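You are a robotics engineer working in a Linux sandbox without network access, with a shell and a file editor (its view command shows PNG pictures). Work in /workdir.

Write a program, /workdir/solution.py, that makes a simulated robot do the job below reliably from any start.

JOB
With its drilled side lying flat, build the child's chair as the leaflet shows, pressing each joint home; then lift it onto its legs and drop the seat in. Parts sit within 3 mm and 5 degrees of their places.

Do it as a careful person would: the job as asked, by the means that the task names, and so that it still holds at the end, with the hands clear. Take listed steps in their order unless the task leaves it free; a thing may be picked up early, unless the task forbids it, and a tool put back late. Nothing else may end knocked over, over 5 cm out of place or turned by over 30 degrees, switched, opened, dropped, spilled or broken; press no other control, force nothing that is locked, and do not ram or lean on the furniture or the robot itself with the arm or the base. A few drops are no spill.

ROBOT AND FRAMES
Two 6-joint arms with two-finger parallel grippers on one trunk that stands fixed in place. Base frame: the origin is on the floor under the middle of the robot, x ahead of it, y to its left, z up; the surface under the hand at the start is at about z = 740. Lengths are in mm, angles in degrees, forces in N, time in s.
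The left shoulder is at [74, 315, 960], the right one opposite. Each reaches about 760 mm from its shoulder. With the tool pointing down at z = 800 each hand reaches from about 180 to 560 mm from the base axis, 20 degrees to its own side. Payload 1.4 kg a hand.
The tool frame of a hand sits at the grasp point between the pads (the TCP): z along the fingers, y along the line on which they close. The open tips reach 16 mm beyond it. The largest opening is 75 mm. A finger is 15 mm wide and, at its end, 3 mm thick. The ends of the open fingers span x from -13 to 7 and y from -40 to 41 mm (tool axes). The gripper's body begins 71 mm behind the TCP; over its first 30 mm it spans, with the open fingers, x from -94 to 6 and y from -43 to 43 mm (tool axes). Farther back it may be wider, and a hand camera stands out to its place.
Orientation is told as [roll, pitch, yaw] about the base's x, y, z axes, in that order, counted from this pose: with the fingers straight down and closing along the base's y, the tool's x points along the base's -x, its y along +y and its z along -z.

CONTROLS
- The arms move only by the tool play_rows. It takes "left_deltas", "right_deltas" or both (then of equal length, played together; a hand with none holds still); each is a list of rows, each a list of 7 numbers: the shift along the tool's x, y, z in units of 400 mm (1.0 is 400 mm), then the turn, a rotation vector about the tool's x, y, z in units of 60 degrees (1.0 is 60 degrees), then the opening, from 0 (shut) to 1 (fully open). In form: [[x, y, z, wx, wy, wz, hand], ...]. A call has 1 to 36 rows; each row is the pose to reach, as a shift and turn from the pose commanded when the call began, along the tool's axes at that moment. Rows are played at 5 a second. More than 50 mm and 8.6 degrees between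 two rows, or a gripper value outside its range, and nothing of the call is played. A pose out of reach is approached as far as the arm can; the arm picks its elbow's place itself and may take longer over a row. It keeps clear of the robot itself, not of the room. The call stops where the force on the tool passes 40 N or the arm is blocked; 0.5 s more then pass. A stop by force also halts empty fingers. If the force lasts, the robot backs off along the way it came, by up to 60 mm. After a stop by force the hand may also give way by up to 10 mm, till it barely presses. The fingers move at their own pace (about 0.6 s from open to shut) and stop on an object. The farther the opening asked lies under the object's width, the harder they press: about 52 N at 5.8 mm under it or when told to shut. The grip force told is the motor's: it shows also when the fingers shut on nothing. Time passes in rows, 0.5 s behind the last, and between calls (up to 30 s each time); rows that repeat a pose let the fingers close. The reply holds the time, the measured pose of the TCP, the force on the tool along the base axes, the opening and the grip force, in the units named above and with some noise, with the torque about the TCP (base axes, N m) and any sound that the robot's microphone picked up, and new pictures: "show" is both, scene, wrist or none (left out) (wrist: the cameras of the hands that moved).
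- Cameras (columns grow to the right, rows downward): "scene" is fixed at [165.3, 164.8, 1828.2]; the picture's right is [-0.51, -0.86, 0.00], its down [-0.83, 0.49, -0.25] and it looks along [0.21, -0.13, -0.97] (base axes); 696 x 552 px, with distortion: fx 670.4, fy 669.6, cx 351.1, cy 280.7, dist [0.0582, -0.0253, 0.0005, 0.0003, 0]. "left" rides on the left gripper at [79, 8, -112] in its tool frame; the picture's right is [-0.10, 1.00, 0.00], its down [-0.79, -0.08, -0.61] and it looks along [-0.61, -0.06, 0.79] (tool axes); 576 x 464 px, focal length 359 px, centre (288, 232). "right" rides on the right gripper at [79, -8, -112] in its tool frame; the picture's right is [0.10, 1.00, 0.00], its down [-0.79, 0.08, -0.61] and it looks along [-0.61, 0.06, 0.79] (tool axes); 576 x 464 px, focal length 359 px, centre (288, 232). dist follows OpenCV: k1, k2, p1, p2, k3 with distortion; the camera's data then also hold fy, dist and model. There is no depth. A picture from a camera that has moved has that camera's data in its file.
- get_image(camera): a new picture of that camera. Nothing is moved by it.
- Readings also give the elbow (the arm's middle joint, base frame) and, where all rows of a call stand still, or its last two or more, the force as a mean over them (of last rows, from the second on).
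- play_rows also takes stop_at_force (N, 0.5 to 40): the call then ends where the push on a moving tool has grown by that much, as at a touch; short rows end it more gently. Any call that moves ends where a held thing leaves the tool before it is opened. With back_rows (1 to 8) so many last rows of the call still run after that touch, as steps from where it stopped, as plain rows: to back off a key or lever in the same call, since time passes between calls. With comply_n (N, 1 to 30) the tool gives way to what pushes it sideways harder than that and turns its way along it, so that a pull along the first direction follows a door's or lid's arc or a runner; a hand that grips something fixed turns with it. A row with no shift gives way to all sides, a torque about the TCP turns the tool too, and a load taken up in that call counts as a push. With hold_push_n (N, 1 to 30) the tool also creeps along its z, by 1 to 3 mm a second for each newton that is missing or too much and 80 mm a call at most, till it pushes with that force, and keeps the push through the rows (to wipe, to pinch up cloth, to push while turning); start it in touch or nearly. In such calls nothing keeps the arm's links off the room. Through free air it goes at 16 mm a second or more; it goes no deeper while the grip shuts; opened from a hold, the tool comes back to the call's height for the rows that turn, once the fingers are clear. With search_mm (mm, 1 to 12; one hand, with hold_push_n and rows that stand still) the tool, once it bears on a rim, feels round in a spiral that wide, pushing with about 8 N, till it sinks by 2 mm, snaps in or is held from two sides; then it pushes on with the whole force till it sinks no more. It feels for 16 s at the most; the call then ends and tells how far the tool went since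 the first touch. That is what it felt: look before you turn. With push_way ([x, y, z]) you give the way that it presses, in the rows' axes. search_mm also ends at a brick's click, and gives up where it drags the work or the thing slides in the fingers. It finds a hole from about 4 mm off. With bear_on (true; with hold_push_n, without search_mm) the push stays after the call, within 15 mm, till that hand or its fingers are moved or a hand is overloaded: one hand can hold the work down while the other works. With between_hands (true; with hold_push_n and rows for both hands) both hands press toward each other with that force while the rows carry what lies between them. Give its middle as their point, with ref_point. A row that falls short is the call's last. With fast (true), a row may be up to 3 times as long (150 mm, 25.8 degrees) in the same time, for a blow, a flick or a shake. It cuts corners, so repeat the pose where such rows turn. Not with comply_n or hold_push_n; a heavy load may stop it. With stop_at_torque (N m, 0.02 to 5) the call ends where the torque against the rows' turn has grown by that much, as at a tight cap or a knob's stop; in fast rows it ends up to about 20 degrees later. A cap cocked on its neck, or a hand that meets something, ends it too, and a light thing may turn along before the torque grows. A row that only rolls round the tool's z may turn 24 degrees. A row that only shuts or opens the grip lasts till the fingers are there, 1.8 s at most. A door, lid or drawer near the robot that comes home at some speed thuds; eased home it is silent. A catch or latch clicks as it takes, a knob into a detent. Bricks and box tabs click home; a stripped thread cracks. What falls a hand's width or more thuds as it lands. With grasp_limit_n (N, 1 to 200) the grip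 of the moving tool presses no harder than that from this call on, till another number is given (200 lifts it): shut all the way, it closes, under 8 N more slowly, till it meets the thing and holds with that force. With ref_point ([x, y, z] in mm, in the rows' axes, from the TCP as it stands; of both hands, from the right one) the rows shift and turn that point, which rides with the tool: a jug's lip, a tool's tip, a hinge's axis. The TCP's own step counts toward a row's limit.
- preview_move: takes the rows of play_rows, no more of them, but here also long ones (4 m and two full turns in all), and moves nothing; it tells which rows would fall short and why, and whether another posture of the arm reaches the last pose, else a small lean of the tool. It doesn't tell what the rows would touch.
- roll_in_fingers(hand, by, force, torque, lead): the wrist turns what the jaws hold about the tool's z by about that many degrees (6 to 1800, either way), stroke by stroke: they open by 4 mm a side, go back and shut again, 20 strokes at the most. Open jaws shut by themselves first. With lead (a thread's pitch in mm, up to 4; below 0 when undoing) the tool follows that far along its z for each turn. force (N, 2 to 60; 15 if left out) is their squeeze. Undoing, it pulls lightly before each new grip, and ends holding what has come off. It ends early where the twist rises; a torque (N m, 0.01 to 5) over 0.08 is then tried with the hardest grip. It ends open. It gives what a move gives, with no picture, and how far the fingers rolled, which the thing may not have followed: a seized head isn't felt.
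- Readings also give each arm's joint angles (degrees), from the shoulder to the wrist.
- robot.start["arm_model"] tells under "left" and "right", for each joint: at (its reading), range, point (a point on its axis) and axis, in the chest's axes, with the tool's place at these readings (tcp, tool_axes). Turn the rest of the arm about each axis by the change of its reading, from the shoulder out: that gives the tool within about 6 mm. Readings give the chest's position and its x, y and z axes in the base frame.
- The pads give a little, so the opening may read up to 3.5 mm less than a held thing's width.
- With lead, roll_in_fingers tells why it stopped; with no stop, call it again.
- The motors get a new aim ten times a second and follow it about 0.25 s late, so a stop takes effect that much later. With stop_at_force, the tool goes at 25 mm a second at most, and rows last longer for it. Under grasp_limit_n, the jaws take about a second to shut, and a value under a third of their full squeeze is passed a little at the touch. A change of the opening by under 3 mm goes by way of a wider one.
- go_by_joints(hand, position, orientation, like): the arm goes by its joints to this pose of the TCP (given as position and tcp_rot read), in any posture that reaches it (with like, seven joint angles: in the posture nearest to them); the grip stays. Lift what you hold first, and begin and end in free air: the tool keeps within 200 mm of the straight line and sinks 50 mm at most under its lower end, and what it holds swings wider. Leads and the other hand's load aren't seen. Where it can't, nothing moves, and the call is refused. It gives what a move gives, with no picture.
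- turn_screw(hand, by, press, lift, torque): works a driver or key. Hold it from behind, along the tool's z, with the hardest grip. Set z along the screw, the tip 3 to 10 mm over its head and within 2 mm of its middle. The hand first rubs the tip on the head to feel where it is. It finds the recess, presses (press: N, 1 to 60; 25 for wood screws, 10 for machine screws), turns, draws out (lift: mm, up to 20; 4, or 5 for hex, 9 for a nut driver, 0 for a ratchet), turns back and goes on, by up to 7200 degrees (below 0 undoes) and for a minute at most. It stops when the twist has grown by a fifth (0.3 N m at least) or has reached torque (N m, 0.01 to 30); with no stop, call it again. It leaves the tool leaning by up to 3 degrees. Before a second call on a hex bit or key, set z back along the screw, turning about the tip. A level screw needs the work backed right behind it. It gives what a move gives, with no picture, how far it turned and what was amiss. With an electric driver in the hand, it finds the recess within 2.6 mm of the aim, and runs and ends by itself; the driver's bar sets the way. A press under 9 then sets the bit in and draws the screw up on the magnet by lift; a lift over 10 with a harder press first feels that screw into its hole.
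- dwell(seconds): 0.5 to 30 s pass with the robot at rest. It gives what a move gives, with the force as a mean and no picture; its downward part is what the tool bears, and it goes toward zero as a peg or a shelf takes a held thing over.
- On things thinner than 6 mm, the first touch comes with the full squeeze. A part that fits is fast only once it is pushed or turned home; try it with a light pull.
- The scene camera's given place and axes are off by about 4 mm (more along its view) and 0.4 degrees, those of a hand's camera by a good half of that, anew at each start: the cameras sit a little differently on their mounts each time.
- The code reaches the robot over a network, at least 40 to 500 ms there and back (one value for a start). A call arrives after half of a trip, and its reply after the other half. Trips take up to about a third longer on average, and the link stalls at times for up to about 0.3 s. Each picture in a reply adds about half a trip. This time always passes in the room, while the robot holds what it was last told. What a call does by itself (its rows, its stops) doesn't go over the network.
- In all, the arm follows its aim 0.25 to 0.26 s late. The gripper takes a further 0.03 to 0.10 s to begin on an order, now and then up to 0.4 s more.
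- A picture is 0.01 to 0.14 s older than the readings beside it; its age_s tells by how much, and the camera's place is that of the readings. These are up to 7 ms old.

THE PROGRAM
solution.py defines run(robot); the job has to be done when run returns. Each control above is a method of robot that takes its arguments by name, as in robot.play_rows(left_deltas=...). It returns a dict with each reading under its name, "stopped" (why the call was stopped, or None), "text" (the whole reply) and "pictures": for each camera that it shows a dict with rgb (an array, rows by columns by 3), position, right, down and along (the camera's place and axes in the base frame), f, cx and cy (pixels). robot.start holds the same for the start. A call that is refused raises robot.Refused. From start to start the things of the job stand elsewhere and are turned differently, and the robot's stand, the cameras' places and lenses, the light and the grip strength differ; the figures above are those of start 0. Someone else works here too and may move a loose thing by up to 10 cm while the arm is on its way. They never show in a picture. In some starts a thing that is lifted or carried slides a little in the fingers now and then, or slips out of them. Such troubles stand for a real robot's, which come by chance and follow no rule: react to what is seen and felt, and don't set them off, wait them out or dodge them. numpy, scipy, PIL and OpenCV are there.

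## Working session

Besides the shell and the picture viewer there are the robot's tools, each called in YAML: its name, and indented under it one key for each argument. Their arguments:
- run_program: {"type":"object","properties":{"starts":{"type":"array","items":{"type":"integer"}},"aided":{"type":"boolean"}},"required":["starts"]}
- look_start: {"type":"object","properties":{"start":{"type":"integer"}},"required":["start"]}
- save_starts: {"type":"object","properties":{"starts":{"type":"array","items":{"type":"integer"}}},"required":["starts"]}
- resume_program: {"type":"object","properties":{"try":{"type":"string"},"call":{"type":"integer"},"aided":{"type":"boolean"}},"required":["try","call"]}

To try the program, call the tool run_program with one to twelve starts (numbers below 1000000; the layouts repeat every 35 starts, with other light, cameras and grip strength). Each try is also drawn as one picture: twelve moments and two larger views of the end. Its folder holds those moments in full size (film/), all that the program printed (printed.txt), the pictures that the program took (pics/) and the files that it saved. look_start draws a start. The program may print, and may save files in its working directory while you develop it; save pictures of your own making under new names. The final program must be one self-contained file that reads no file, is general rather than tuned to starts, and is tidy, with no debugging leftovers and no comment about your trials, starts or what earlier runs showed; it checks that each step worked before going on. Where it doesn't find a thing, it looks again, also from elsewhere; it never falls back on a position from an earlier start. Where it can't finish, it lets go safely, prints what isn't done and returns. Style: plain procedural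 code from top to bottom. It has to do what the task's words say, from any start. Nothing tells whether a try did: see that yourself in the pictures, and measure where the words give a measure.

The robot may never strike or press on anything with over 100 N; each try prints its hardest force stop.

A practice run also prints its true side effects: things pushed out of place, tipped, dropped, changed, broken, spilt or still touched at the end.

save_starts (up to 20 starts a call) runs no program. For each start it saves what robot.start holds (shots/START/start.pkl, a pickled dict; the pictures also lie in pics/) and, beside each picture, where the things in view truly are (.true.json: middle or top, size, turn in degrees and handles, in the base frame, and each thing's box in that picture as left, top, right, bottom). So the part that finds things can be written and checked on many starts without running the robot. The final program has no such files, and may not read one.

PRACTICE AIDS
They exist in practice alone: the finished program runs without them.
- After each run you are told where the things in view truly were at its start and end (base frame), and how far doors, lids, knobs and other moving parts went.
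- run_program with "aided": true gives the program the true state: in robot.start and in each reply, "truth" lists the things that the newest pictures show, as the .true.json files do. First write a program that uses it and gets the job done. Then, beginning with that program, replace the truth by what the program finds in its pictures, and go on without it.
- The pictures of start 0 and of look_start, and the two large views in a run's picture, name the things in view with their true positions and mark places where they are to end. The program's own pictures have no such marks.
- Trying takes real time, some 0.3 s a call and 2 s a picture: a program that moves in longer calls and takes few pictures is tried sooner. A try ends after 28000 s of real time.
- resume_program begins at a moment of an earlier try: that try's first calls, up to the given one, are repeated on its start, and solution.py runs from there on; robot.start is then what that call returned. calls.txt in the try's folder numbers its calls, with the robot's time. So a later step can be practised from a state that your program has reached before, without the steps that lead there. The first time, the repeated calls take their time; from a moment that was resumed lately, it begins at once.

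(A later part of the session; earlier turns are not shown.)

View /workdir/v/all.png

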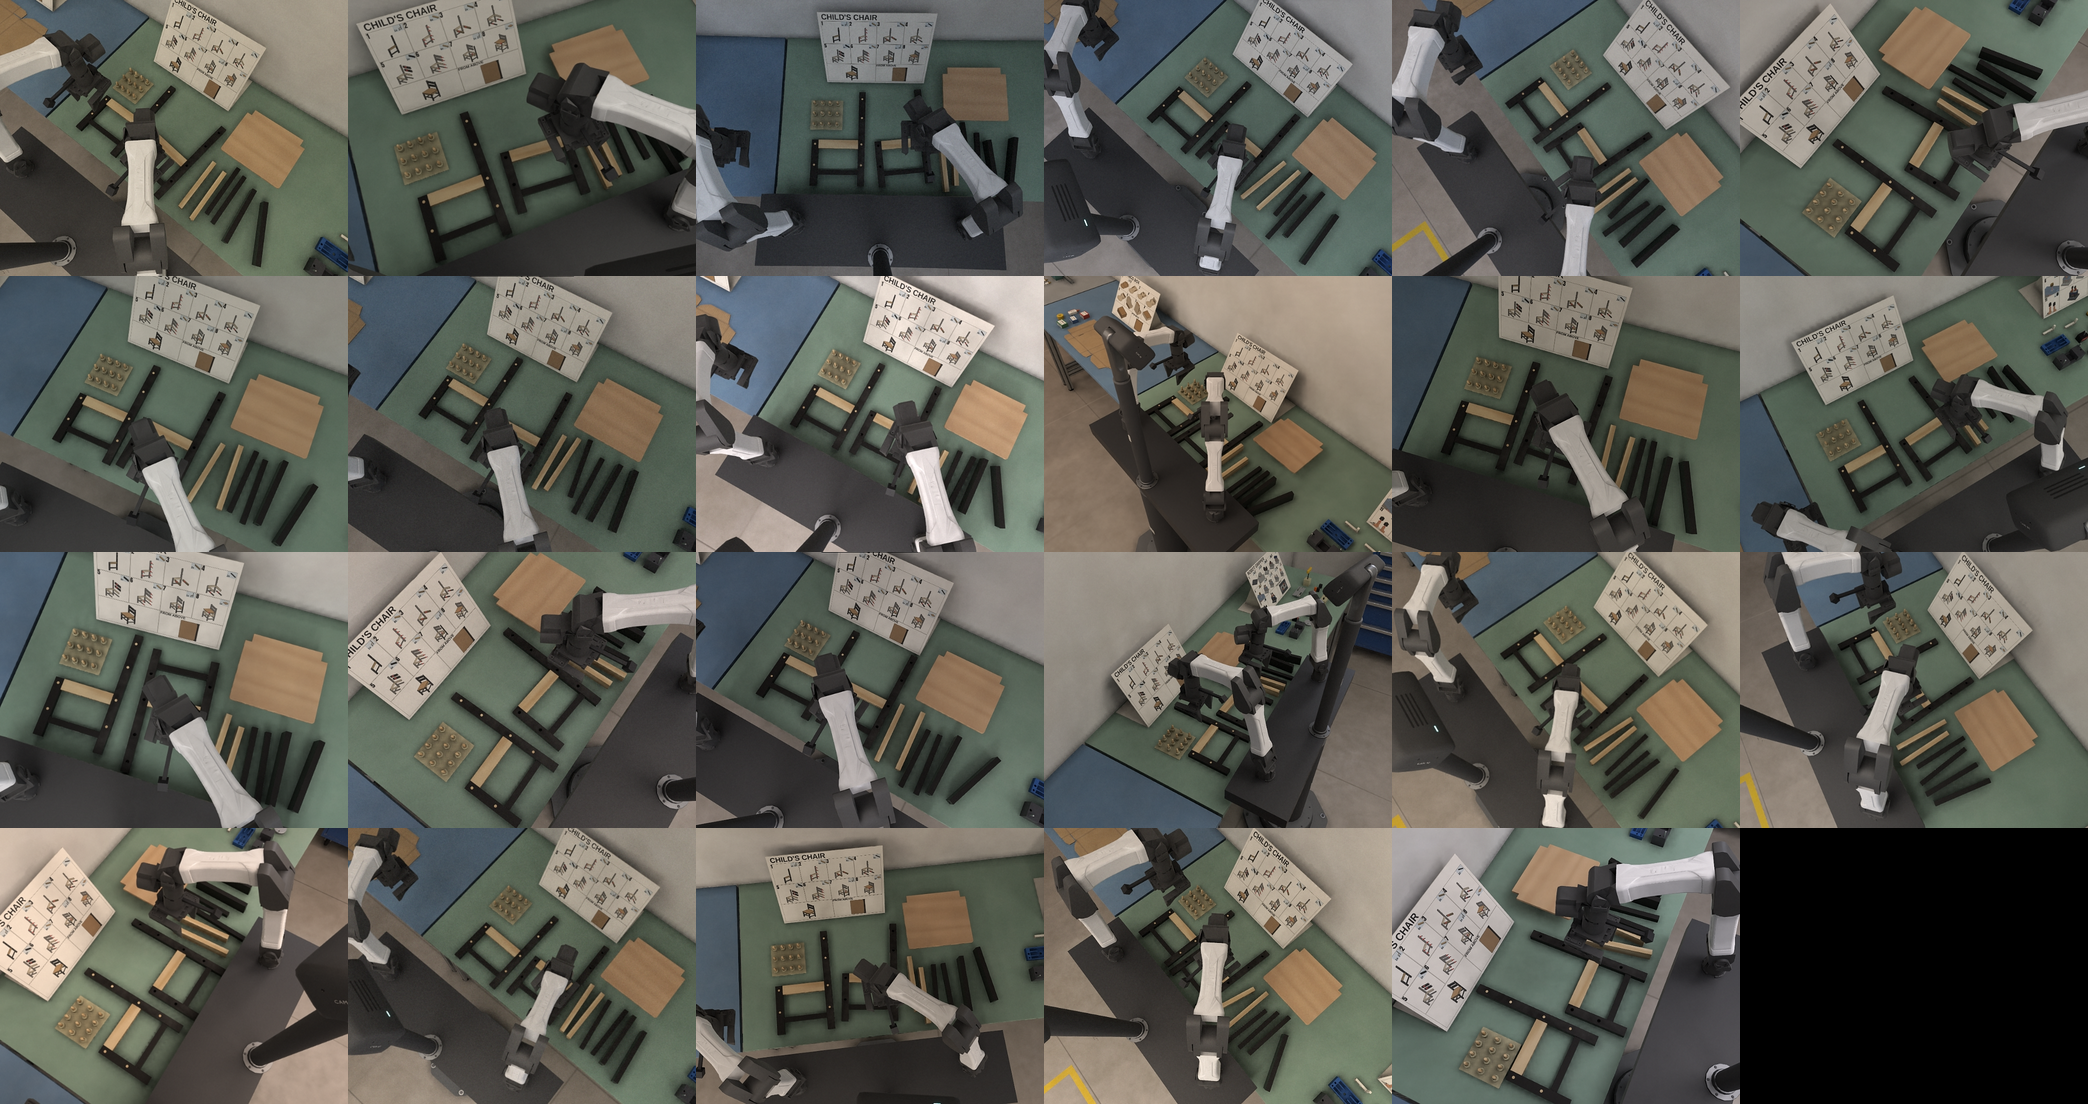

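```bash
cd /workdir; cat > dev/kin.py <<'E'
import numpy as np
from scipy.spatial.transform import Rotation

SIDE = {"left": 1.0, "right": -1.0}
LOW = np.radians([-148, -88, 2, -88, -88, -118])
HIGH = np.radians([148, 118, 175, 88, 88, 118])
DOWN = np.diag([-1.0, 1.0, -1.0])

def rot(axis, a):
    c, s = np.cos(a), np.sin(a)
    if axis == 0: return np.array([[1, 0, 0], [0, c, -s], [0, s, c]])
    if axis == 1: return np.array([[c, 0, s], [0, 1, 0], [-s, 0, c]])
    return np.array([[c, -s, 0], [s, c, 0], [0, 0, 1]])

def pose(R=None, p=(0, 0, 0)):
    T = np.eye(4)
    if R is not None: T[:3, :3] = R
    T[:3, 3] = p
    return T

def inv(T):
    return pose(T[:3, :3].T, -T[:3, :3].T @ T[:3, 3])

def chain(hand, q):
    T1 = pose(rot(2, q[0]), (60, 300 * SIDE[hand], 960))
    T2 = T1 @ pose(rot(1, q[1]), (20, 0, 0))
    T3 = T2 @ pose(rot(1, q[2]), (0, 0, 264))
    T4 = T3 @ pose(rot(1, q[3]), (-60, 0, 245))
    T5 = T4 @ pose(rot(0, q[4]), (0, 0, 74))
    T6 = T5 @ pose(rot(2, q[5]))
    return T1, T2, T3, T4, T5, T6, T6 @ pose(None, (44, 0, 166.3))

def fk(hand, q):
    return chain(hand, q)[-1]

def ik(hand, T):
    R = T[:3, :3]
    w = T[:3, 3] - R @ (44, 0, 166.3) - (60, 300 * SIDE[hand], 960)
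    az = np.arctan2(w[1], w[0])
    M = rot(2, -az) @ R
    side = -np.arcsin(np.clip(M[1, 2], -1, 1))
    pitch = np.arctan2(M[0, 2], M[2, 2]) % (2 * np.pi)
    roll = np.arctan2(M[1, 0], M[1, 1])
    r = np.hypot(w[0], w[1]) - 20 - 74 * np.sin(pitch)
    h = w[2] - 74 * np.cos(pitch)
    fore = np.hypot(60, 245)
    c = (r * r + h * h - 264 ** 2 - fore ** 2) / (2 * 264 * fore)
    if abs(c) > 1: return None
    bend = np.arccos(c)
    up = np.arctan2(r, h) - np.arctan2(fore * np.sin(bend), 264 + fore * c)
    el = bend + np.arctan2(60, 245)
    return np.array([az, up, el, pitch - up - el, side, roll])

def margin(hand, T):
    q = ik(hand, T)
    if q is None: return -99.0
    lo = LOW.copy(); lo[2] = np.radians(25)
    return np.degrees(min((q - lo).min(), (HIGH - q).min()))

def read_pose(r, hand):
    return pose(Rotation.from_euler("xyz", r[hand + "_tcp_rot"], degrees=True).as_matrix() @ DOWN, r[hand + "_position"])

def read_joints(r, hand):
    a = r[hand + "_joint angles"]; s = -SIDE[hand]
    return np.radians([s * a[0], a[1], a[3], a[4], s * (a[5] - 90), s * a[6]])

def tool(p, yaw=0, lean=0, roll=0):
    "lean>0: fingers point forward (along yaw)"
    return pose(rot(2, np.radians(yaw)) @ rot(1, np.radians(180 - lean)) @ rot(2, np.radians(roll)), p)
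E
cat > dev/e1.py <<'E'
import pickle, time
LOG=[]
CMD={}
def log(kind,r,**k):
    d={a:b for a,b in r.items()}
    d.update(kind=kind,cmd={h:T.copy() for h,T in CMD.items()},wall=time.time(),**k); LOG.append(d); return r
def row(T0,T,g):
    D=inv(T0)@T
    return [*(D[:3,3]/400),*(Rotation.from_matrix(D[:3,:3]).as_rotvec(degrees=True)/60),g]
def go(robot,show='wrist',g=1,**tg):
    qs={h:(ik(h,CMD[h]),ik(h,T)) for h,T in tg.items()}
    for h,T in tg.items():
        if margin(h,T)<0: print('unreachable',h,T[:3,3]); return
    n=2
    while True:
        P={h:[fk(h,a+(b-a)*s) for s in np.linspace(0,1,n+1)] for h,(a,b) in qs.items()}
        rs=np.array([row(p[i],p[i+1],0) for p in P.values() for i in range(n)])
        if np.linalg.norm(rs[:,:3],axis=1).max()*400<35 and np.linalg.norm(rs[:,3:6],axis=1).max()*60<7: break
        n+=1
    kw={h+'_deltas':[row(CMD[h],T,g) for T in p[1:]+[p[-1]]*2] for h,p in P.items()}
    if show: kw['show']=show
    r=robot.play_rows(**kw)
    CMD.update(tg)
    if r['stopped']: print(r['text'])
    return log('go',r)
def run(robot):
  try:
    for h in SIDE:
        T=read_pose(robot.start,h); T[:3,:3]=DOWN; CMD[h]=T
    log('start',robot.start)
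    print(robot.preview_move(left_deltas=[[0,0,0,0,0,0,1]]))
    print(robot.preview_move(left_deltas=[[0,0,-1,0,0,0,1]]))
    r=go(robot,show='both',left=fk('left',np.radians([70,-20,90,70,0,0])),right=fk('right',np.radians([-70,-20,90,70,0,0])))
    print(r['text']); print([k for k in r])
    for t in r['truth']:
        if 'dowel' not in t['name']: print(t)
    log('dwell',robot.dwell(seconds=2))
    go(robot,left=tool((450,330,900),0,0),right=tool((300,-280,900),0,-10))
    go(robot,left=tool((480,330,840),0,-10),right=tool((450,-280,860),0,20))
    go(robot,left=tool((480,330,840),-80,0),right=tool((330,-280,860),80,0))
    go(robot,left=tool((330,250,930),0,-20),right=tool((330,-280,860),-80,0))
    go(robot,left=tool((350,250,860),-60,-10),right=tool((330,0,930),30,-20))
    go(robot,left=tool((300,400,900),0,0),right=tool((400,0,860),0,-10))
    go(robot,right=tool((400,-80,800),0,0))
    go(robot,right=tool((400,-80,800),0,0),g=0.11)
    go(robot,right=tool((400,-80,800),0,0),g=0)
    go(robot,right=tool((400,0,880),90,0))
    go(robot,right=tool((400,-50,880),-40,0))
    go(robot,right=tool((620,50,900),10,30))
    go(robot,right=tool((230,-280,830),0,10),left=tool((640,250,920),0,30))
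    go(robot,left=tool((660,120,940),0,30))
    go(robot,left=tool((430,50,880),-40,0))
    go(robot,left=tool((430,-100,820),-70,45))
    go(robot,left=tool((350,0,900),-90,-10))
    go(robot,left=tool((350,50,920),0,-10),show='both')
  finally:
    pickle.dump(LOG,open('log.pkl','wb'))
E
cat dev/kin.py dev/e1.py > solution.py
cd dev; python3 -c "
from kin import *
import pickle
np.set_printoptions(precision=3,suppress=True)
for s in range(3):
  d=pickle.load(open(f'../shots/{s}/start.pkl','rb'))
  for h in SIDE:
    q=read_joints(d,h);T=read_pose(d,h); print(fk(h,q)[:3,3]-T[:3,3],np.degrees(ik(h,T)-q))
"
```

```text
[ 0.13  -0.208 -0.097] [ 0.062  0.036 -0.061  0.039  0.01  -0.033]
[ 0.05   0.178 -0.248] [-0.014 -0.094  0.057 -0.022  0.003 -0.015]
[ 0.419 -0.141 -0.13 ] [ 0.011 -0.045  0.033  0.026 -0.104  0.013]
[ 0.212 -0.087 -0.304] [ 0.051  0.011 -0.079  0.117  0.041  0.051]
[-0.01   0.295  0.382] [-0.048  0.03   0.065 -0.02  -0.012 -0.045]
[0.079 0.03  0.017] [-0.017  0.     0.012  0.006 -0.051 -0.016]
```

run_program:
  starts: [0]
  aided: true

```text
start 0: the program ran to its end; ended at 47 s after 17 calls; force stops 0; side effects: none; picture: runs/003_start0/film.png
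truly, at the start (base frame, mm): left side frame middle [422.0, 3.0, 749.0], turned -87.0 degrees; chair dowel middle [449.0, 378.0, 765.0], turned -90.0 degrees; chair dowel middle [449.0, 346.0, 765.0], turned -90.0 degrees; chair dowel middle [449.0, 314.0, 765.0], turned -90.0 degrees; chair dowel middle [449.0, 282.0, 765.0], turned -90.0 degrees; chair dowel middle [494.0, 378.0, 765.0], turned -90.0 degrees; chair dowel middle [494.0, 346.0, 765.0], turned -90.0 degrees; chair dowel middle [494.0, 314.0, 765.0], turned -90.0 degrees; chair dowel middle [494.0, 282.0, 765.0], turned -90.0 degrees; chair dowel middle [539.0, 378.0, 765.0], turned -90.0 degrees; chair dowel middle [539.0, 346.0, 765.0], turned -90.0 degrees; chair dowel middle [539.0, 314.0, 765.0], turned -90.0 degrees; chair dowel middle [539.0, 282.0, 765.0], turned -90.0 degrees; drop-in seat middle [575.0, -280.0, 797.0], turned -90.0 degrees; pine seat rail middle [303.0, -159.0, 758.0], turned -93.0 degrees; pine seat rail middle [302.0, -206.0, 758.0], turned -87.0 degrees
truly, at the end (base frame, mm): left side frame middle [422.0, 3.0, 749.0], turned -87.0 degrees; chair dowel middle [449.0, 378.0, 765.0], turned -90.0 degrees; chair dowel middle [449.0, 346.0, 765.0], turned -90.0 degrees; chair dowel middle [449.0, 314.0, 765.0], turned -90.0 degrees; chair dowel middle [449.0, 282.0, 765.0], turned -90.0 degrees; chair dowel middle [494.0, 378.0, 765.0], turned -90.0 degrees; chair dowel middle [494.0, 346.0, 765.0], turned -90.0 degrees; chair dowel middle [494.0, 314.0, 765.0], turned -90.0 degrees; chair dowel middle [494.0, 282.0, 765.0], turned -90.0 degrees; chair dowel middle [539.0, 378.0, 765.0], turned -90.0 degrees; chair dowel middle [539.0, 346.0, 765.0], turned -90.0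 degrees; chair dowel middle [539.0, 314.0, 765.0], turned -90.0 degrees; chair dowel middle [539.0, 282.0, 765.0], turned -90.0 degrees; drop-in seat middle [575.0, -280.0, 797.0], turned -90.0 degrees; pine seat rail middle [303.0, -159.0, 758.0], turned -93.0 degrees; pine seat rail middle [302.0, -206.0, 758.0], turned -87.0 degrees
yaw': -90.0, 'tilt': 0, 'foot_top_z': [786.0, 809.0]}, {'name': 'pine seat rail', 'centre': [303.0, -159.0, 758.0], 'size': [18.0, 36.0, 220.0], 'yaw': -93.0, 'tilt': 90, 'foot_top_z': [740.0, 776.0]}, {'name': 'pine seat rail', 'centre': [302.0, -206.0, 758.0], 'size': [18.0, 36.0, 220.0], 'yaw': -87.0, 'tilt': 90, 'foot_top_z': [740.0, 776.0]}], 'pictures': {}}
time: 5.2
left_position: [149.8, 541.9, 1133.7]
left_tcp_rot: [0.6, -40.2, 69.2]
left_force: [-0.2, 0.4, -1.6]
left_mean force: [0.77, -0.13, -2.1]
left_ft_torque: [0.01, 0.02, -0.03]
left_finger_gap: 74.9
left_grip_force: 0.1
left_joint angles: [-69.2, -20.9, 0.0, 91.2, 69.4, 90.5, 0.0]
left_elbow: [34.1, 231.2, 1207.0]
right_position: [150.3, -544.6, 1133.4]
right_tcp_rot: [0.3, -39.9, -70.0]
right_force: [0.1, -0.6, 2.4]
right_mean force: [0.93, -1.14, 2.06]
right_ft_torque: [0.05, 0.01, 0.04]
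right_finger_gap: 74.9
right_grip_force: 0.1
right_joint angles: [-70.0, -20.1, 0.0, 90.7, 69.5, 89.6, -0.1]
right_elbow: [35.8, -233.9, 1207.9]
left joints allow a turn about the tool's z of: [130.0, -120.0]
right joints allow a turn about the tool's z of: [120.0, -120.0]
chest position: [-0.0, -0.1, 959.8]
chest axes: [[1.0, 0.0, 0.0], [0.0, 1.0, 0.0], [0.0, 0.0, 1.0]]
['stopped', 'text', 'time', 'left_position', 'left_tcp_rot', 'left_force', 'left_mean force', 'left_ft_torque', 'left_finger_gap', 'left_grip_force', 'left_joint angles', 'left_elbow', 'right_position', 'right_tcp_rot', 'right_force', 'right_mean force', 'right_ft_torque', 'right_finger_gap', 'right_grip_force', 'right_joint angles', 'right_elbow', "left joints allow a turn about the tool's z of", "right joints allow a turn about the tool's z of", 'chest position', 'chest axes', 'truth', 'pictures']
{'name': 'left side frame', 'centre': [422.0, 3.0, 749.0], 'size': [220.0, 400.0, 18.0], 'yaw': -87.0, 'tilt': 0, 'foot_top_z': [740.0, 758.0]}
{'name': 'drop-in seat', 'centre': [575.0, -280.0, 797.0], 'size': [256.0, 224.0, 23.0], 'yaw': -90.0, 'tilt': 0, 'foot_top_z': [786.0, 809.0]}
{'name': 'pine seat rail', 'centre': [303.0, -159.0, 758.0], 'size': [18.0, 36.0, 220.0], 'yaw': -93.0, 'tilt': 90, 'foot_top_z': [740.0, 776.0]}
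{'name': 'pine seat rail', 'centre': [302.0, -206.0, 758.0], 'size': [18.0, 36.0, 220.0], 'yaw': -87.0, 'tilt': 90, 'foot_top_z': [740.0, 776.0]}
unreachable right [330.   0. 930.]
unreachable right [400.   0. 860.]
unreachable right [620.  50. 900.]
unreachable left [640. 250. 920.]
unreachable left [660. 120. 940.]
```

```bash
cd /workdir; ls runs/003_start0 runs/003_start0/pics | tr '\n' ' '; head -c 900 runs/003_start0/printed.txt; echo; sed -n 2p runs/003_start0/printed.txt | head -c 700; echo; head -5 runs/003_start0/calls.txt | cut -c1-300
cat > dev/mont.py <<'E'
import sys,glob
from PIL import Image,ImageDraw
out,cols,sc=sys.argv[1],int(sys.argv[2]),float(sys.argv[3]); fs=sys.argv[4:]
ims=[Image.open(f).convert('RGB') for f in fs]
w=int(max(i.width for i in ims)*sc);h=int(max(i.height for i in ims)*sc)
W=Image.new('RGB',(w*cols,h*((len(ims)+cols-1)//cols)))
for k,(f,i) in enumerate(zip(fs,ims)):
    i=i.resize((int(i.width*sc),int(i.height*sc)),Image.LANCZOS); ImageDraw.Draw(i).text((3,3),f.split('/')[-1],fill=(255,255,0)); W.paste(i,((k%cols)*w,(k//cols)*h))
W.save(out)
E
python3 dev/mont.py v/m.png 4 0.85 $(ls runs/003_start0/pics/*right.png | tail -n +3)
python3 dev/mont.py v/m2.png 4 0.85 $(ls runs/003_start0/pics/*left.png | tail -n +3)
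```

```text
runs/003_start0: calls.txt film film.png log.pkl pics printed.txt solution.py  runs/003_start0/pics: 000_left.json 000_left.png 000_right.json 000_right.png 000_scene.json 000_scene.png 003_left.json 003_left.png 003_right.json 003_right.png 003_scene.json 003_scene.png 005_left.json 005_left.png 005_right.json 005_right.png 007_left.json 007_left.png 007_right.json 007_right.png 008_left.json 008_left.png 008_right.json 008_right.png 010_left.json 010_left.png 010_right.json 010_right.png 012_right.json 012_right.png 013_right.json 013_right.png 015_right.json 015_right.png 016_right.json 016_right.png 018_right.json 018_right.png 019_left.json 019_left.png 021_left.json 021_left.png 022_left.json 022_left.png 023_left.json 023_left.png 023_scene.json 023_scene.png {'stopped': None, 'text': 'every row is in reach', 'every row is in reach': '', 'truth': [{'name': 'left side frame', 'centre': [422.0, 3.0, 749.0], 'size': [220.0, 400.0, 18.0], 'yaw': -87.0, 'tilt': 0, 'foot_top_z': [740.0, 758.0]}, {'name': 'chair dowel', 'centre': [449.0, 378.0, 765.0], 'size': [8.0, 8.0, 40.0], 'yaw': -90.0, 'tilt': 0, 'foot_top_z': [745.0, 785.0]}, {'name': 'chair dowel', 'centre': [449.0, 346.0, 765.0], 'size': [8.0, 8.0, 40.0], 'yaw': -90.0, 'tilt': 0, 'foot_top_z': [745.0, 785.0]}, {'name': 'chair dowel', 'centre': [449.0, 314.0, 765.0], 'size': [8.0, 8.0, 40.0], 'yaw': -90.0, 'tilt': 0, 'foot_top_z': [745.0, 785.0]}, {'name': 'chair dowel', 'centre': [449.0, 282.0, 765.0], 'size': [8.0, 8.0, 40.0], 'yaw': -90.0, 'tilt': 0, 'foot_top_z': [745.0, 785.0]}, {'name': 'chair dowel', 'centre': [494.0, 378.0, 765.0], 'size': [8.0, 8.0, 40.0], 'yaw': -90.0, 'tilt': 0, '
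{'stopped': None, 'text': 'left hand would fall short: row 1 (row 1: joint 4 at its end (1 is at the shoulder); short by 322.0 mm and 0.0 degrees; no clear posture reaches the last pose from here)', 'left hand would fall short': 'row 1 (row 1: joint 4 at its end (1 is at the shoulder); short by 322.0 mm and 0.0 degrees; no clear posture reaches the last pose from here)', 'truth': [{'name': 'left side frame', 'centre': [422.0, 3.0, 749.0], 'size': [220.0, 400.0, 18.0], 'yaw': -87.0, 'tilt': 0, 'foot_top_z': [740.0, 758.0]}, {'name': 'chair dowel', 'centre': [449.0, 378.0, 765.0], 'size': [8.0, 8.0, 40.0], 'yaw': -90.0, 'tilt': 0, 'foot_top_z': [745.0, 785.0]}, {'name': 'chair dowel', 'centre'
1 0.1 s preview_move
2 0.2 s preview_move
3 5.2 s play_rows
4 8.0 s dwell
5 12.2 s play_rows
```

View /workdir/v/m.png

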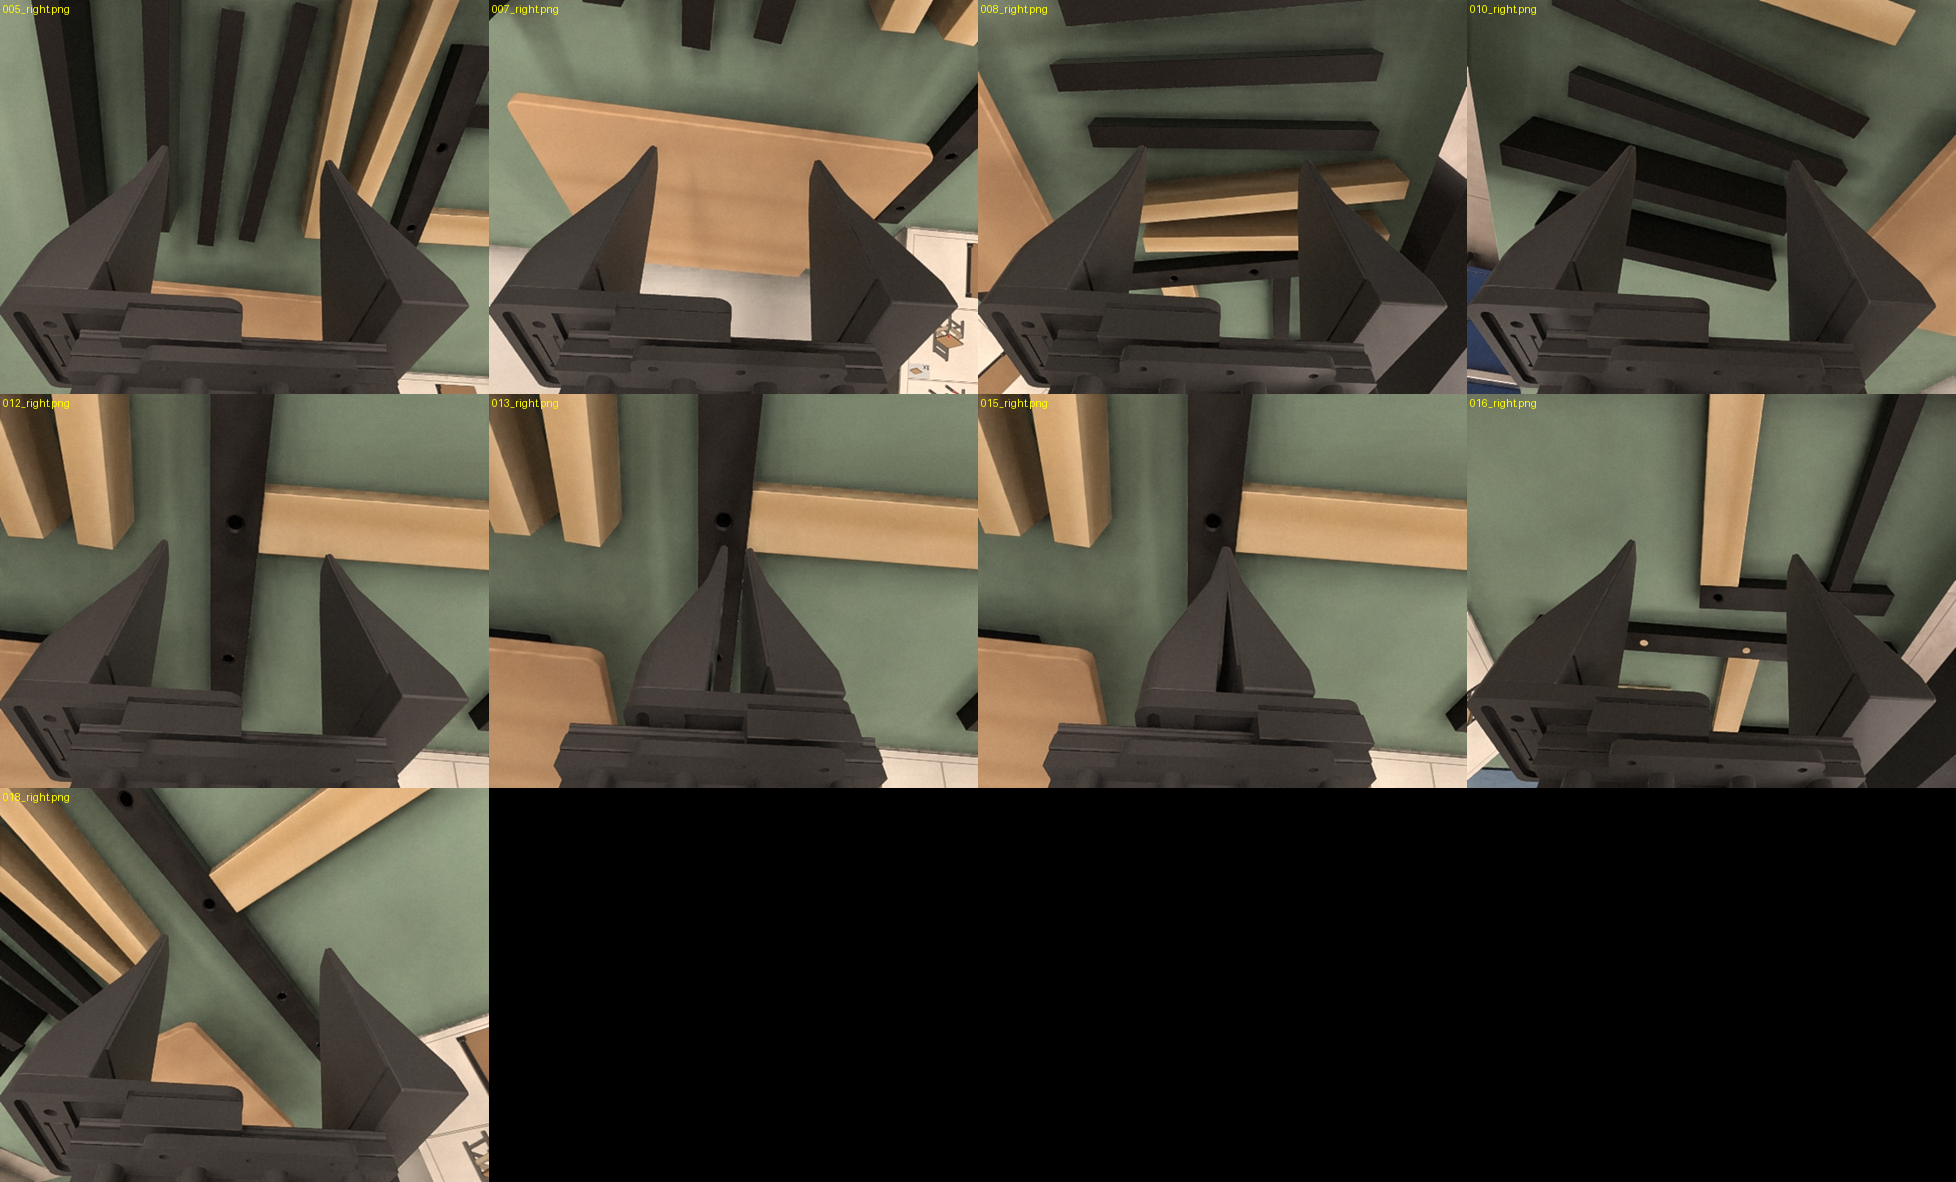

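View /workdir/v/m2.png

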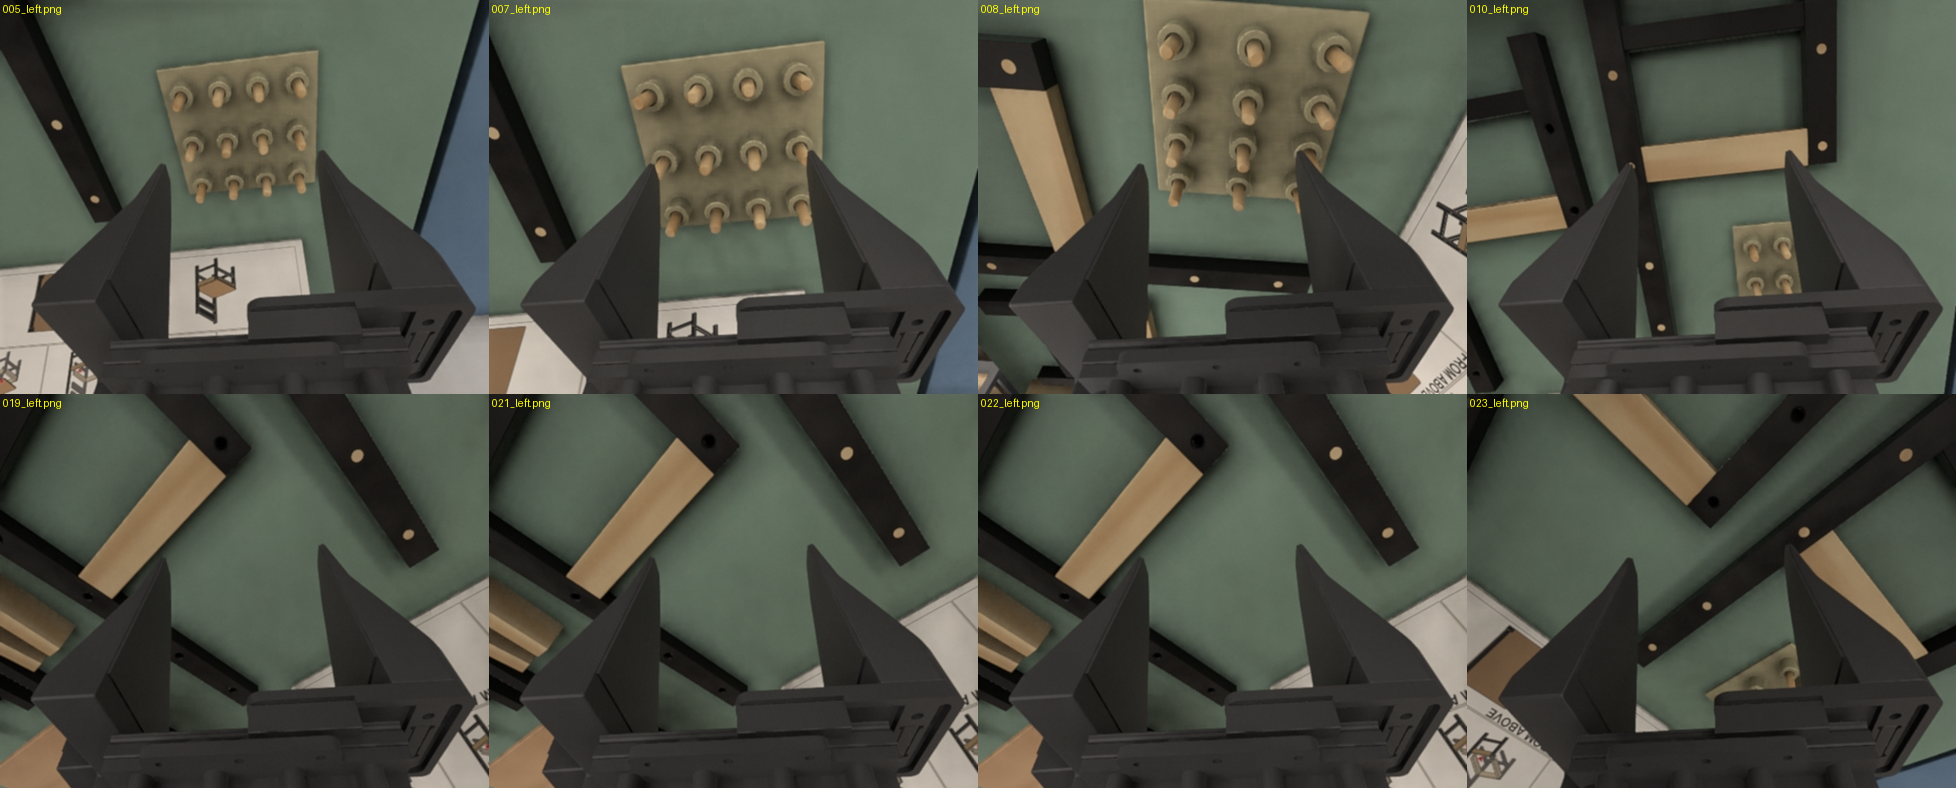

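```bash
cd /workdir/dev; python3 -c "
from kin import *
import pickle
np.set_printoptions(precision=2,suppress=True,linewidth=200)
L=pickle.load(open('../runs/003_start0/log.pkl','rb'))
base=set(L[1].keys())
for i,d in enumerate(L):
  print(i,d['time'],round(d['wall']-L[0]['wall'],1),{k:d[k] for k in d if k not in base and k!='arm_model'})
  for h in SIDE:
    if h not in d['pictures']: continue
    q=read_joints(d,h);T=read_pose(d,h); c=d['pictures'][h]
    print('   ',h[0],np.degrees(q),T[:3,3]-d['cmd'][h][:3,3],np.degrees(q-ik(h,d['cmd'][h])),d.get(h+'_mean force'),T[:3,:3].T@(c['position']-T[:3,3]))
"; python3 mont.py ../v/m.png 2 1.4 ../runs/003_start0/pics/003_scene.png ../runs/003_start0/pics/023_scene.png
```

```text
0 0.0 0.0 {}
    l [ 46.7   3.7 105.6  70.1  -0.7  46.7] [0. 0. 0.] [-0.45 -0.55  0.64 -0.69 -0.7  -0.45] None [  78.58    7.99 -111.45]
    r [43.7 16.  91.  72.7  0.2 43.5] [0. 0. 0.] [ 0.13 -0.22  0.28 -0.36  0.2  -0.07] None [  78.65   -7.23 -111.46]
1 5.2 4.9 {}
    l [ 69.2 -20.9  91.2  69.4  -0.5  -0. ] [ 0.82 -2.58 -2.19] [-0.8 -0.9  1.2 -0.6 -0.5  0. ] [0.77, -0.13, -2.1] [  79.48    7.08 -111.22]
    r [-70.  -20.1  90.7  69.5  -0.4  -0.1] [ 1.32 -0.12 -2.49] [ 0.  -0.1  0.7 -0.5 -0.4 -0.1] [0.93, -1.14, 2.06] [  79.62   -7.59 -111.85]
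2 8.0 5.8 {}
3 12.2 8.7 {}
    l [ 3.9 38.5 71.7 69.9 -1.1  3.6] [-0.7  2.4 -2. ] [-0.05  0.04  0.38 -0.32 -1.1  -0.35] [-4.87, -0.53, -1.33] [  78.76    8.05 -111.39]
    r [  3.6  14.5 108.7  66.   -0.6   3.5] [ 1.4 -0.4  1.5] [-0.07 -0.54  0.06 -0.3   0.04 -0.11] [-1.13, -0.28, 0.62] [  78.81   -7.4  -111.84]
4 14.3 10.8 {}
    l [ 3.6 61.7 46.2 81.6 -1.4  3.2] [ 0.   2.6 -2.4] [ 0.11 -0.74  1.9  -1.64 -0.79 -0.23] [-8.14, -0.15, -0.81] [  78.58    7.97 -111.66]
    r [  3.3  21.8 106.   32.3   0.6   3. ] [-1.3  3.   1.6] [ 0.24 -0.39  0.19  0.28 -0.45  0.13] [-5.05, -0.29, -0.23] [  79.06   -7.53 -111.53]
5 17.8 13.1 {}
    l [-1.7 40.8 82.8 57.  -1.1 78. ] [-0.6  3.7 -5.3] [ 0.09  0.89 -0.07 -0.22 -1.1  -0.21] [4.44, -0.08, -0.41] [  79.62    8.59 -111.32]
    r [ 12.6   9.5 122.8  46.9   0.1 -67. ] [ 3.3 -0.5 -1. ] [-0.25  0.13 -0.04 -0.89  0.1   0.15] [3.59, 0.29, -0.07] [  79.16   -8.34 -111.68]
6 23.5 16.5 {}
    l [-7.8 30.  86.3 83.8  1.8 -7.6] [ 0.7  1.8 -6.6] [-0.07  0.67  0.6  -1.   -0.84 -0.33] [1.89, 0.4, -0.38] [  78.47    8.24 -111.87]
    r [ -4.6   8.6 124.1  47.3  -0.1  74.7] [ 1.   0.8 -1.2] [ 0.2   0.47 -0.21 -0.26 -0.1  -0.5 ] [1.71, 0.64, -0.19] [  79.59   -7.08 -111.56]
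7 27.0 18.6 {}
    r [29.8 45.6 82.  51.7  0.1 30. ] [ 0.3 -0.1  2.1] [-0.01 -0.92  1.07 -0.85  0.1   0.19] [-4.39, -2.61, 0.43] [  79.1    -7.64 -111.62]
8 28.9 19.8 {}
    r [29.8 45.9 81.3 52.   0.1 29.8] [1.3 0.5 2.2] [-0.01 -0.62  0.37 -0.55  0.1  -0.01] [-1.29, -1.12, 0.15] [  78.53   -7.45 -111.71]
9 30.5 21.2 {}
    r [29.8 45.9 81.3 52.2  0.1 29.9] [1.  0.3 2.3] [-0.01 -0.62  0.37 -0.35  0.1   0.09] [-1.7, -1.08, 0.1] [  78.84   -7.31 -111.66]
10 34.1 23.1 {}
    r [ 45.2  52.7  50.4  76.3   0.1 -44.3] [ 1.1 -0.5  2.4] [-0.14 -0.52  0.36 -0.44  0.1   0.36] [-6.07, -6.15, -1.74] [  79.06   -8.37 -111.45]
11 39.0 26.0 {}
    r [30.8 39.5 74.8 66.   0.  70.2] [-0.5  0.5 -2.4] [ 0.12  0.46 -0.14 -0.02 -0.   -0.48] [5.64, 3.49, 0.42] [  79.55   -6.82 -111.64]
12 41.2 27.6 {'left hand out of reach, approached as far as the arm can': 'row 8 (row 8: the arm would meet the other arm; short by 29.0 mm and 5.0 degrees)'}
    l [-31.5  52.9  51.   78.8  -0.2   3.7] [-3.4 29.4  0.8] [ 3.08 -2.91  5.76 -0.15 -0.2  -1.72] None [  79.07    8.56 -111.5 ]
13 42.1 29.1 {'left hand out of reach, approached as far as the arm can': 'row 1 (row 1: the arm would meet the other arm; short by 25.0 mm and 6.0 degrees)'}
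    l [-31.5  53.3  50.7  78.6  -0.1   3.9] [ -2.4 178.2  59.1] [ 11.62  10.23 -40.73  74.83 -18.75 -15.82] None [  78.64    8.4  -111.49]
14 42.9 30.0 {'left hand out of reach, approached as far as the arm can': 'row 1 (row 1: the arm would meet the other arm; short by 7.0 mm and 5.0 degrees)'}
    l [-31.5  53.3  50.7  78.6  -0.1   3.9] [ 77.8  78.3 -20.8] [ 20.58   0.61   1.77  -7.7    6.03 -33.6 ] None [  78.72    8.34 -111.39]
15 46.6 32.8 {}
    l [-19.3  24.6  98.1  53.5  11.3 -73.1] [ 35.1  57.9 -31.2] [ 15.31 -17.96  35.74 -29.84   5.64 -38.9 ] [3.9, -1.6, 0.1] [  78.78    7.04 -111.45]
```

View /workdir/runs/003_start0/film.png

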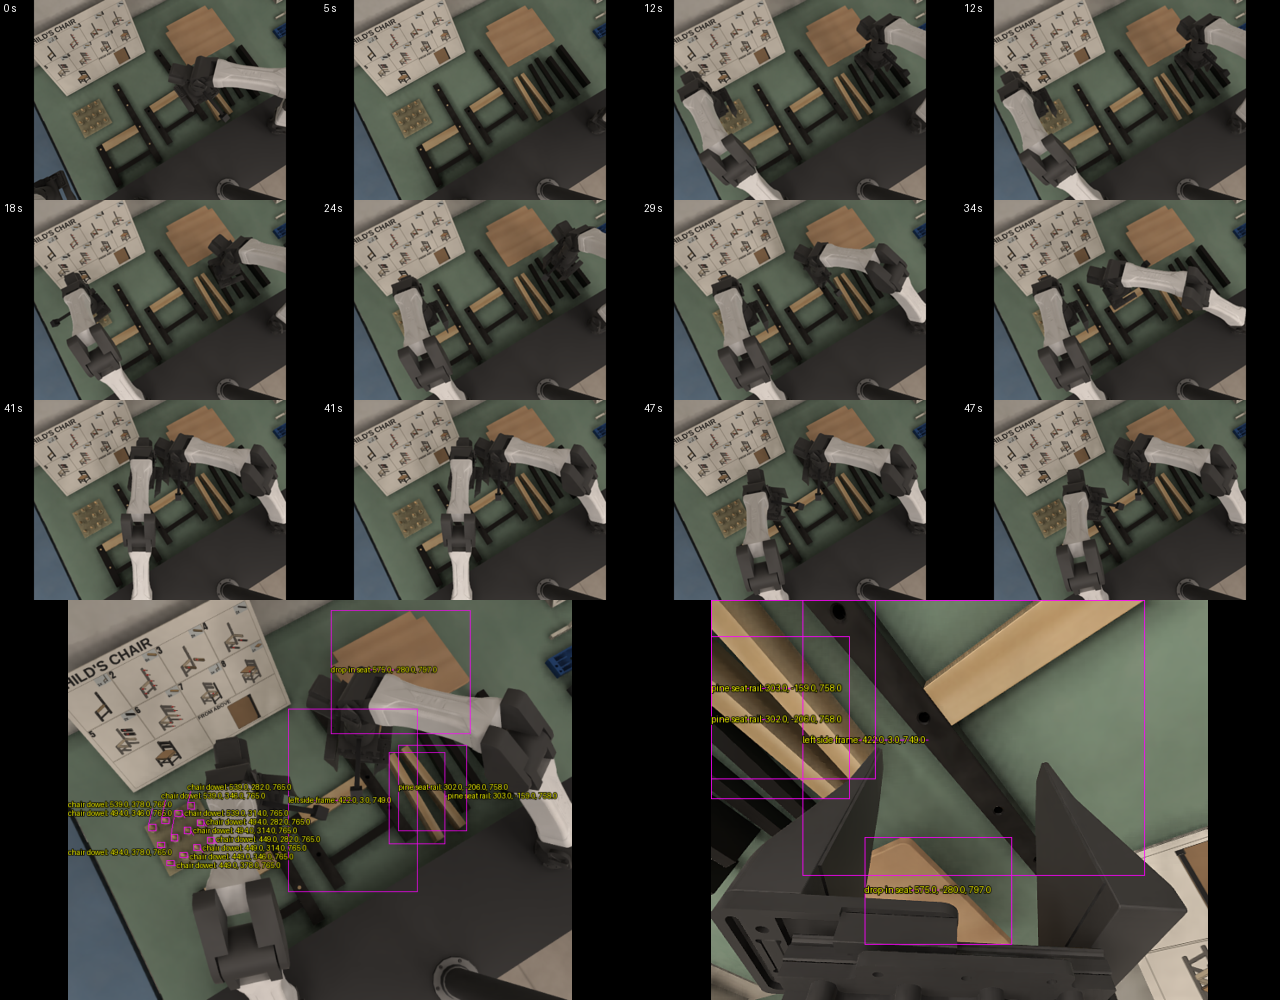

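```bash
cd /workdir/dev; cat > r1.py <<'E'
import pickle,numpy as np,cv2
from kin import *
def proj(c,P):
    M=np.array([c['right'],c['down'],c['along']]); X=(P-c['position'])@M.T; x=X[...,0]/X[...,2];y=X[...,1]/X[...,2]
    k1,k2,p1,p2,k3=c.get('dist',[0]*5); r=x*x+y*y; f=1+k1*r+k2*r*r+k3*r**3
    return np.stack([c['cx']+c['f']*(x*f+2*p1*x*y+p2*(r+2*x*x)),c['cy']+c.get('fy',c['f'])*(y*f+p1*(r+2*y*y)+2*p2*x*y)],-1)
L=pickle.load(open('../runs/003_start0/log.pkl','rb'))
c=L[1]['pictures']['scene']
xs=np.arange(950,50,-.8);ys=np.arange(600,-600,-.8)
X,Y=np.meshgrid(xs,ys,indexing='ij');P=np.stack([X,Y,X*0+758],-1)
u=proj(c,P).astype('f4');im=cv2.remap(c['rgb'],u[...,0],u[...,1],cv2.INTER_CUBIC)
im=(255*(im/255.)**.6).astype('u1')
for x in range(100,950,100): cv2.putText(im,str(x),(0,int((950-x)/.8)),0,.5,(255,255,0)); im[int((950-x)/.8),::6]=255
for y in range(-500,600,100): cv2.putText(im,str(y),(int((600-y)/.8),15),0,.5,(255,255,0)); im[::6,int((600-y)/.8)]=255
cv2.imwrite('../v/m.png',im[...,::-1])
import json
for s in range(35):
    j=json.load(open(f'../shots/{s}/pics/000_scene.json')); 
    if j.get('model')!='radial': print(s,j)
E
python3 r1.py
```

```text
(no output)
```

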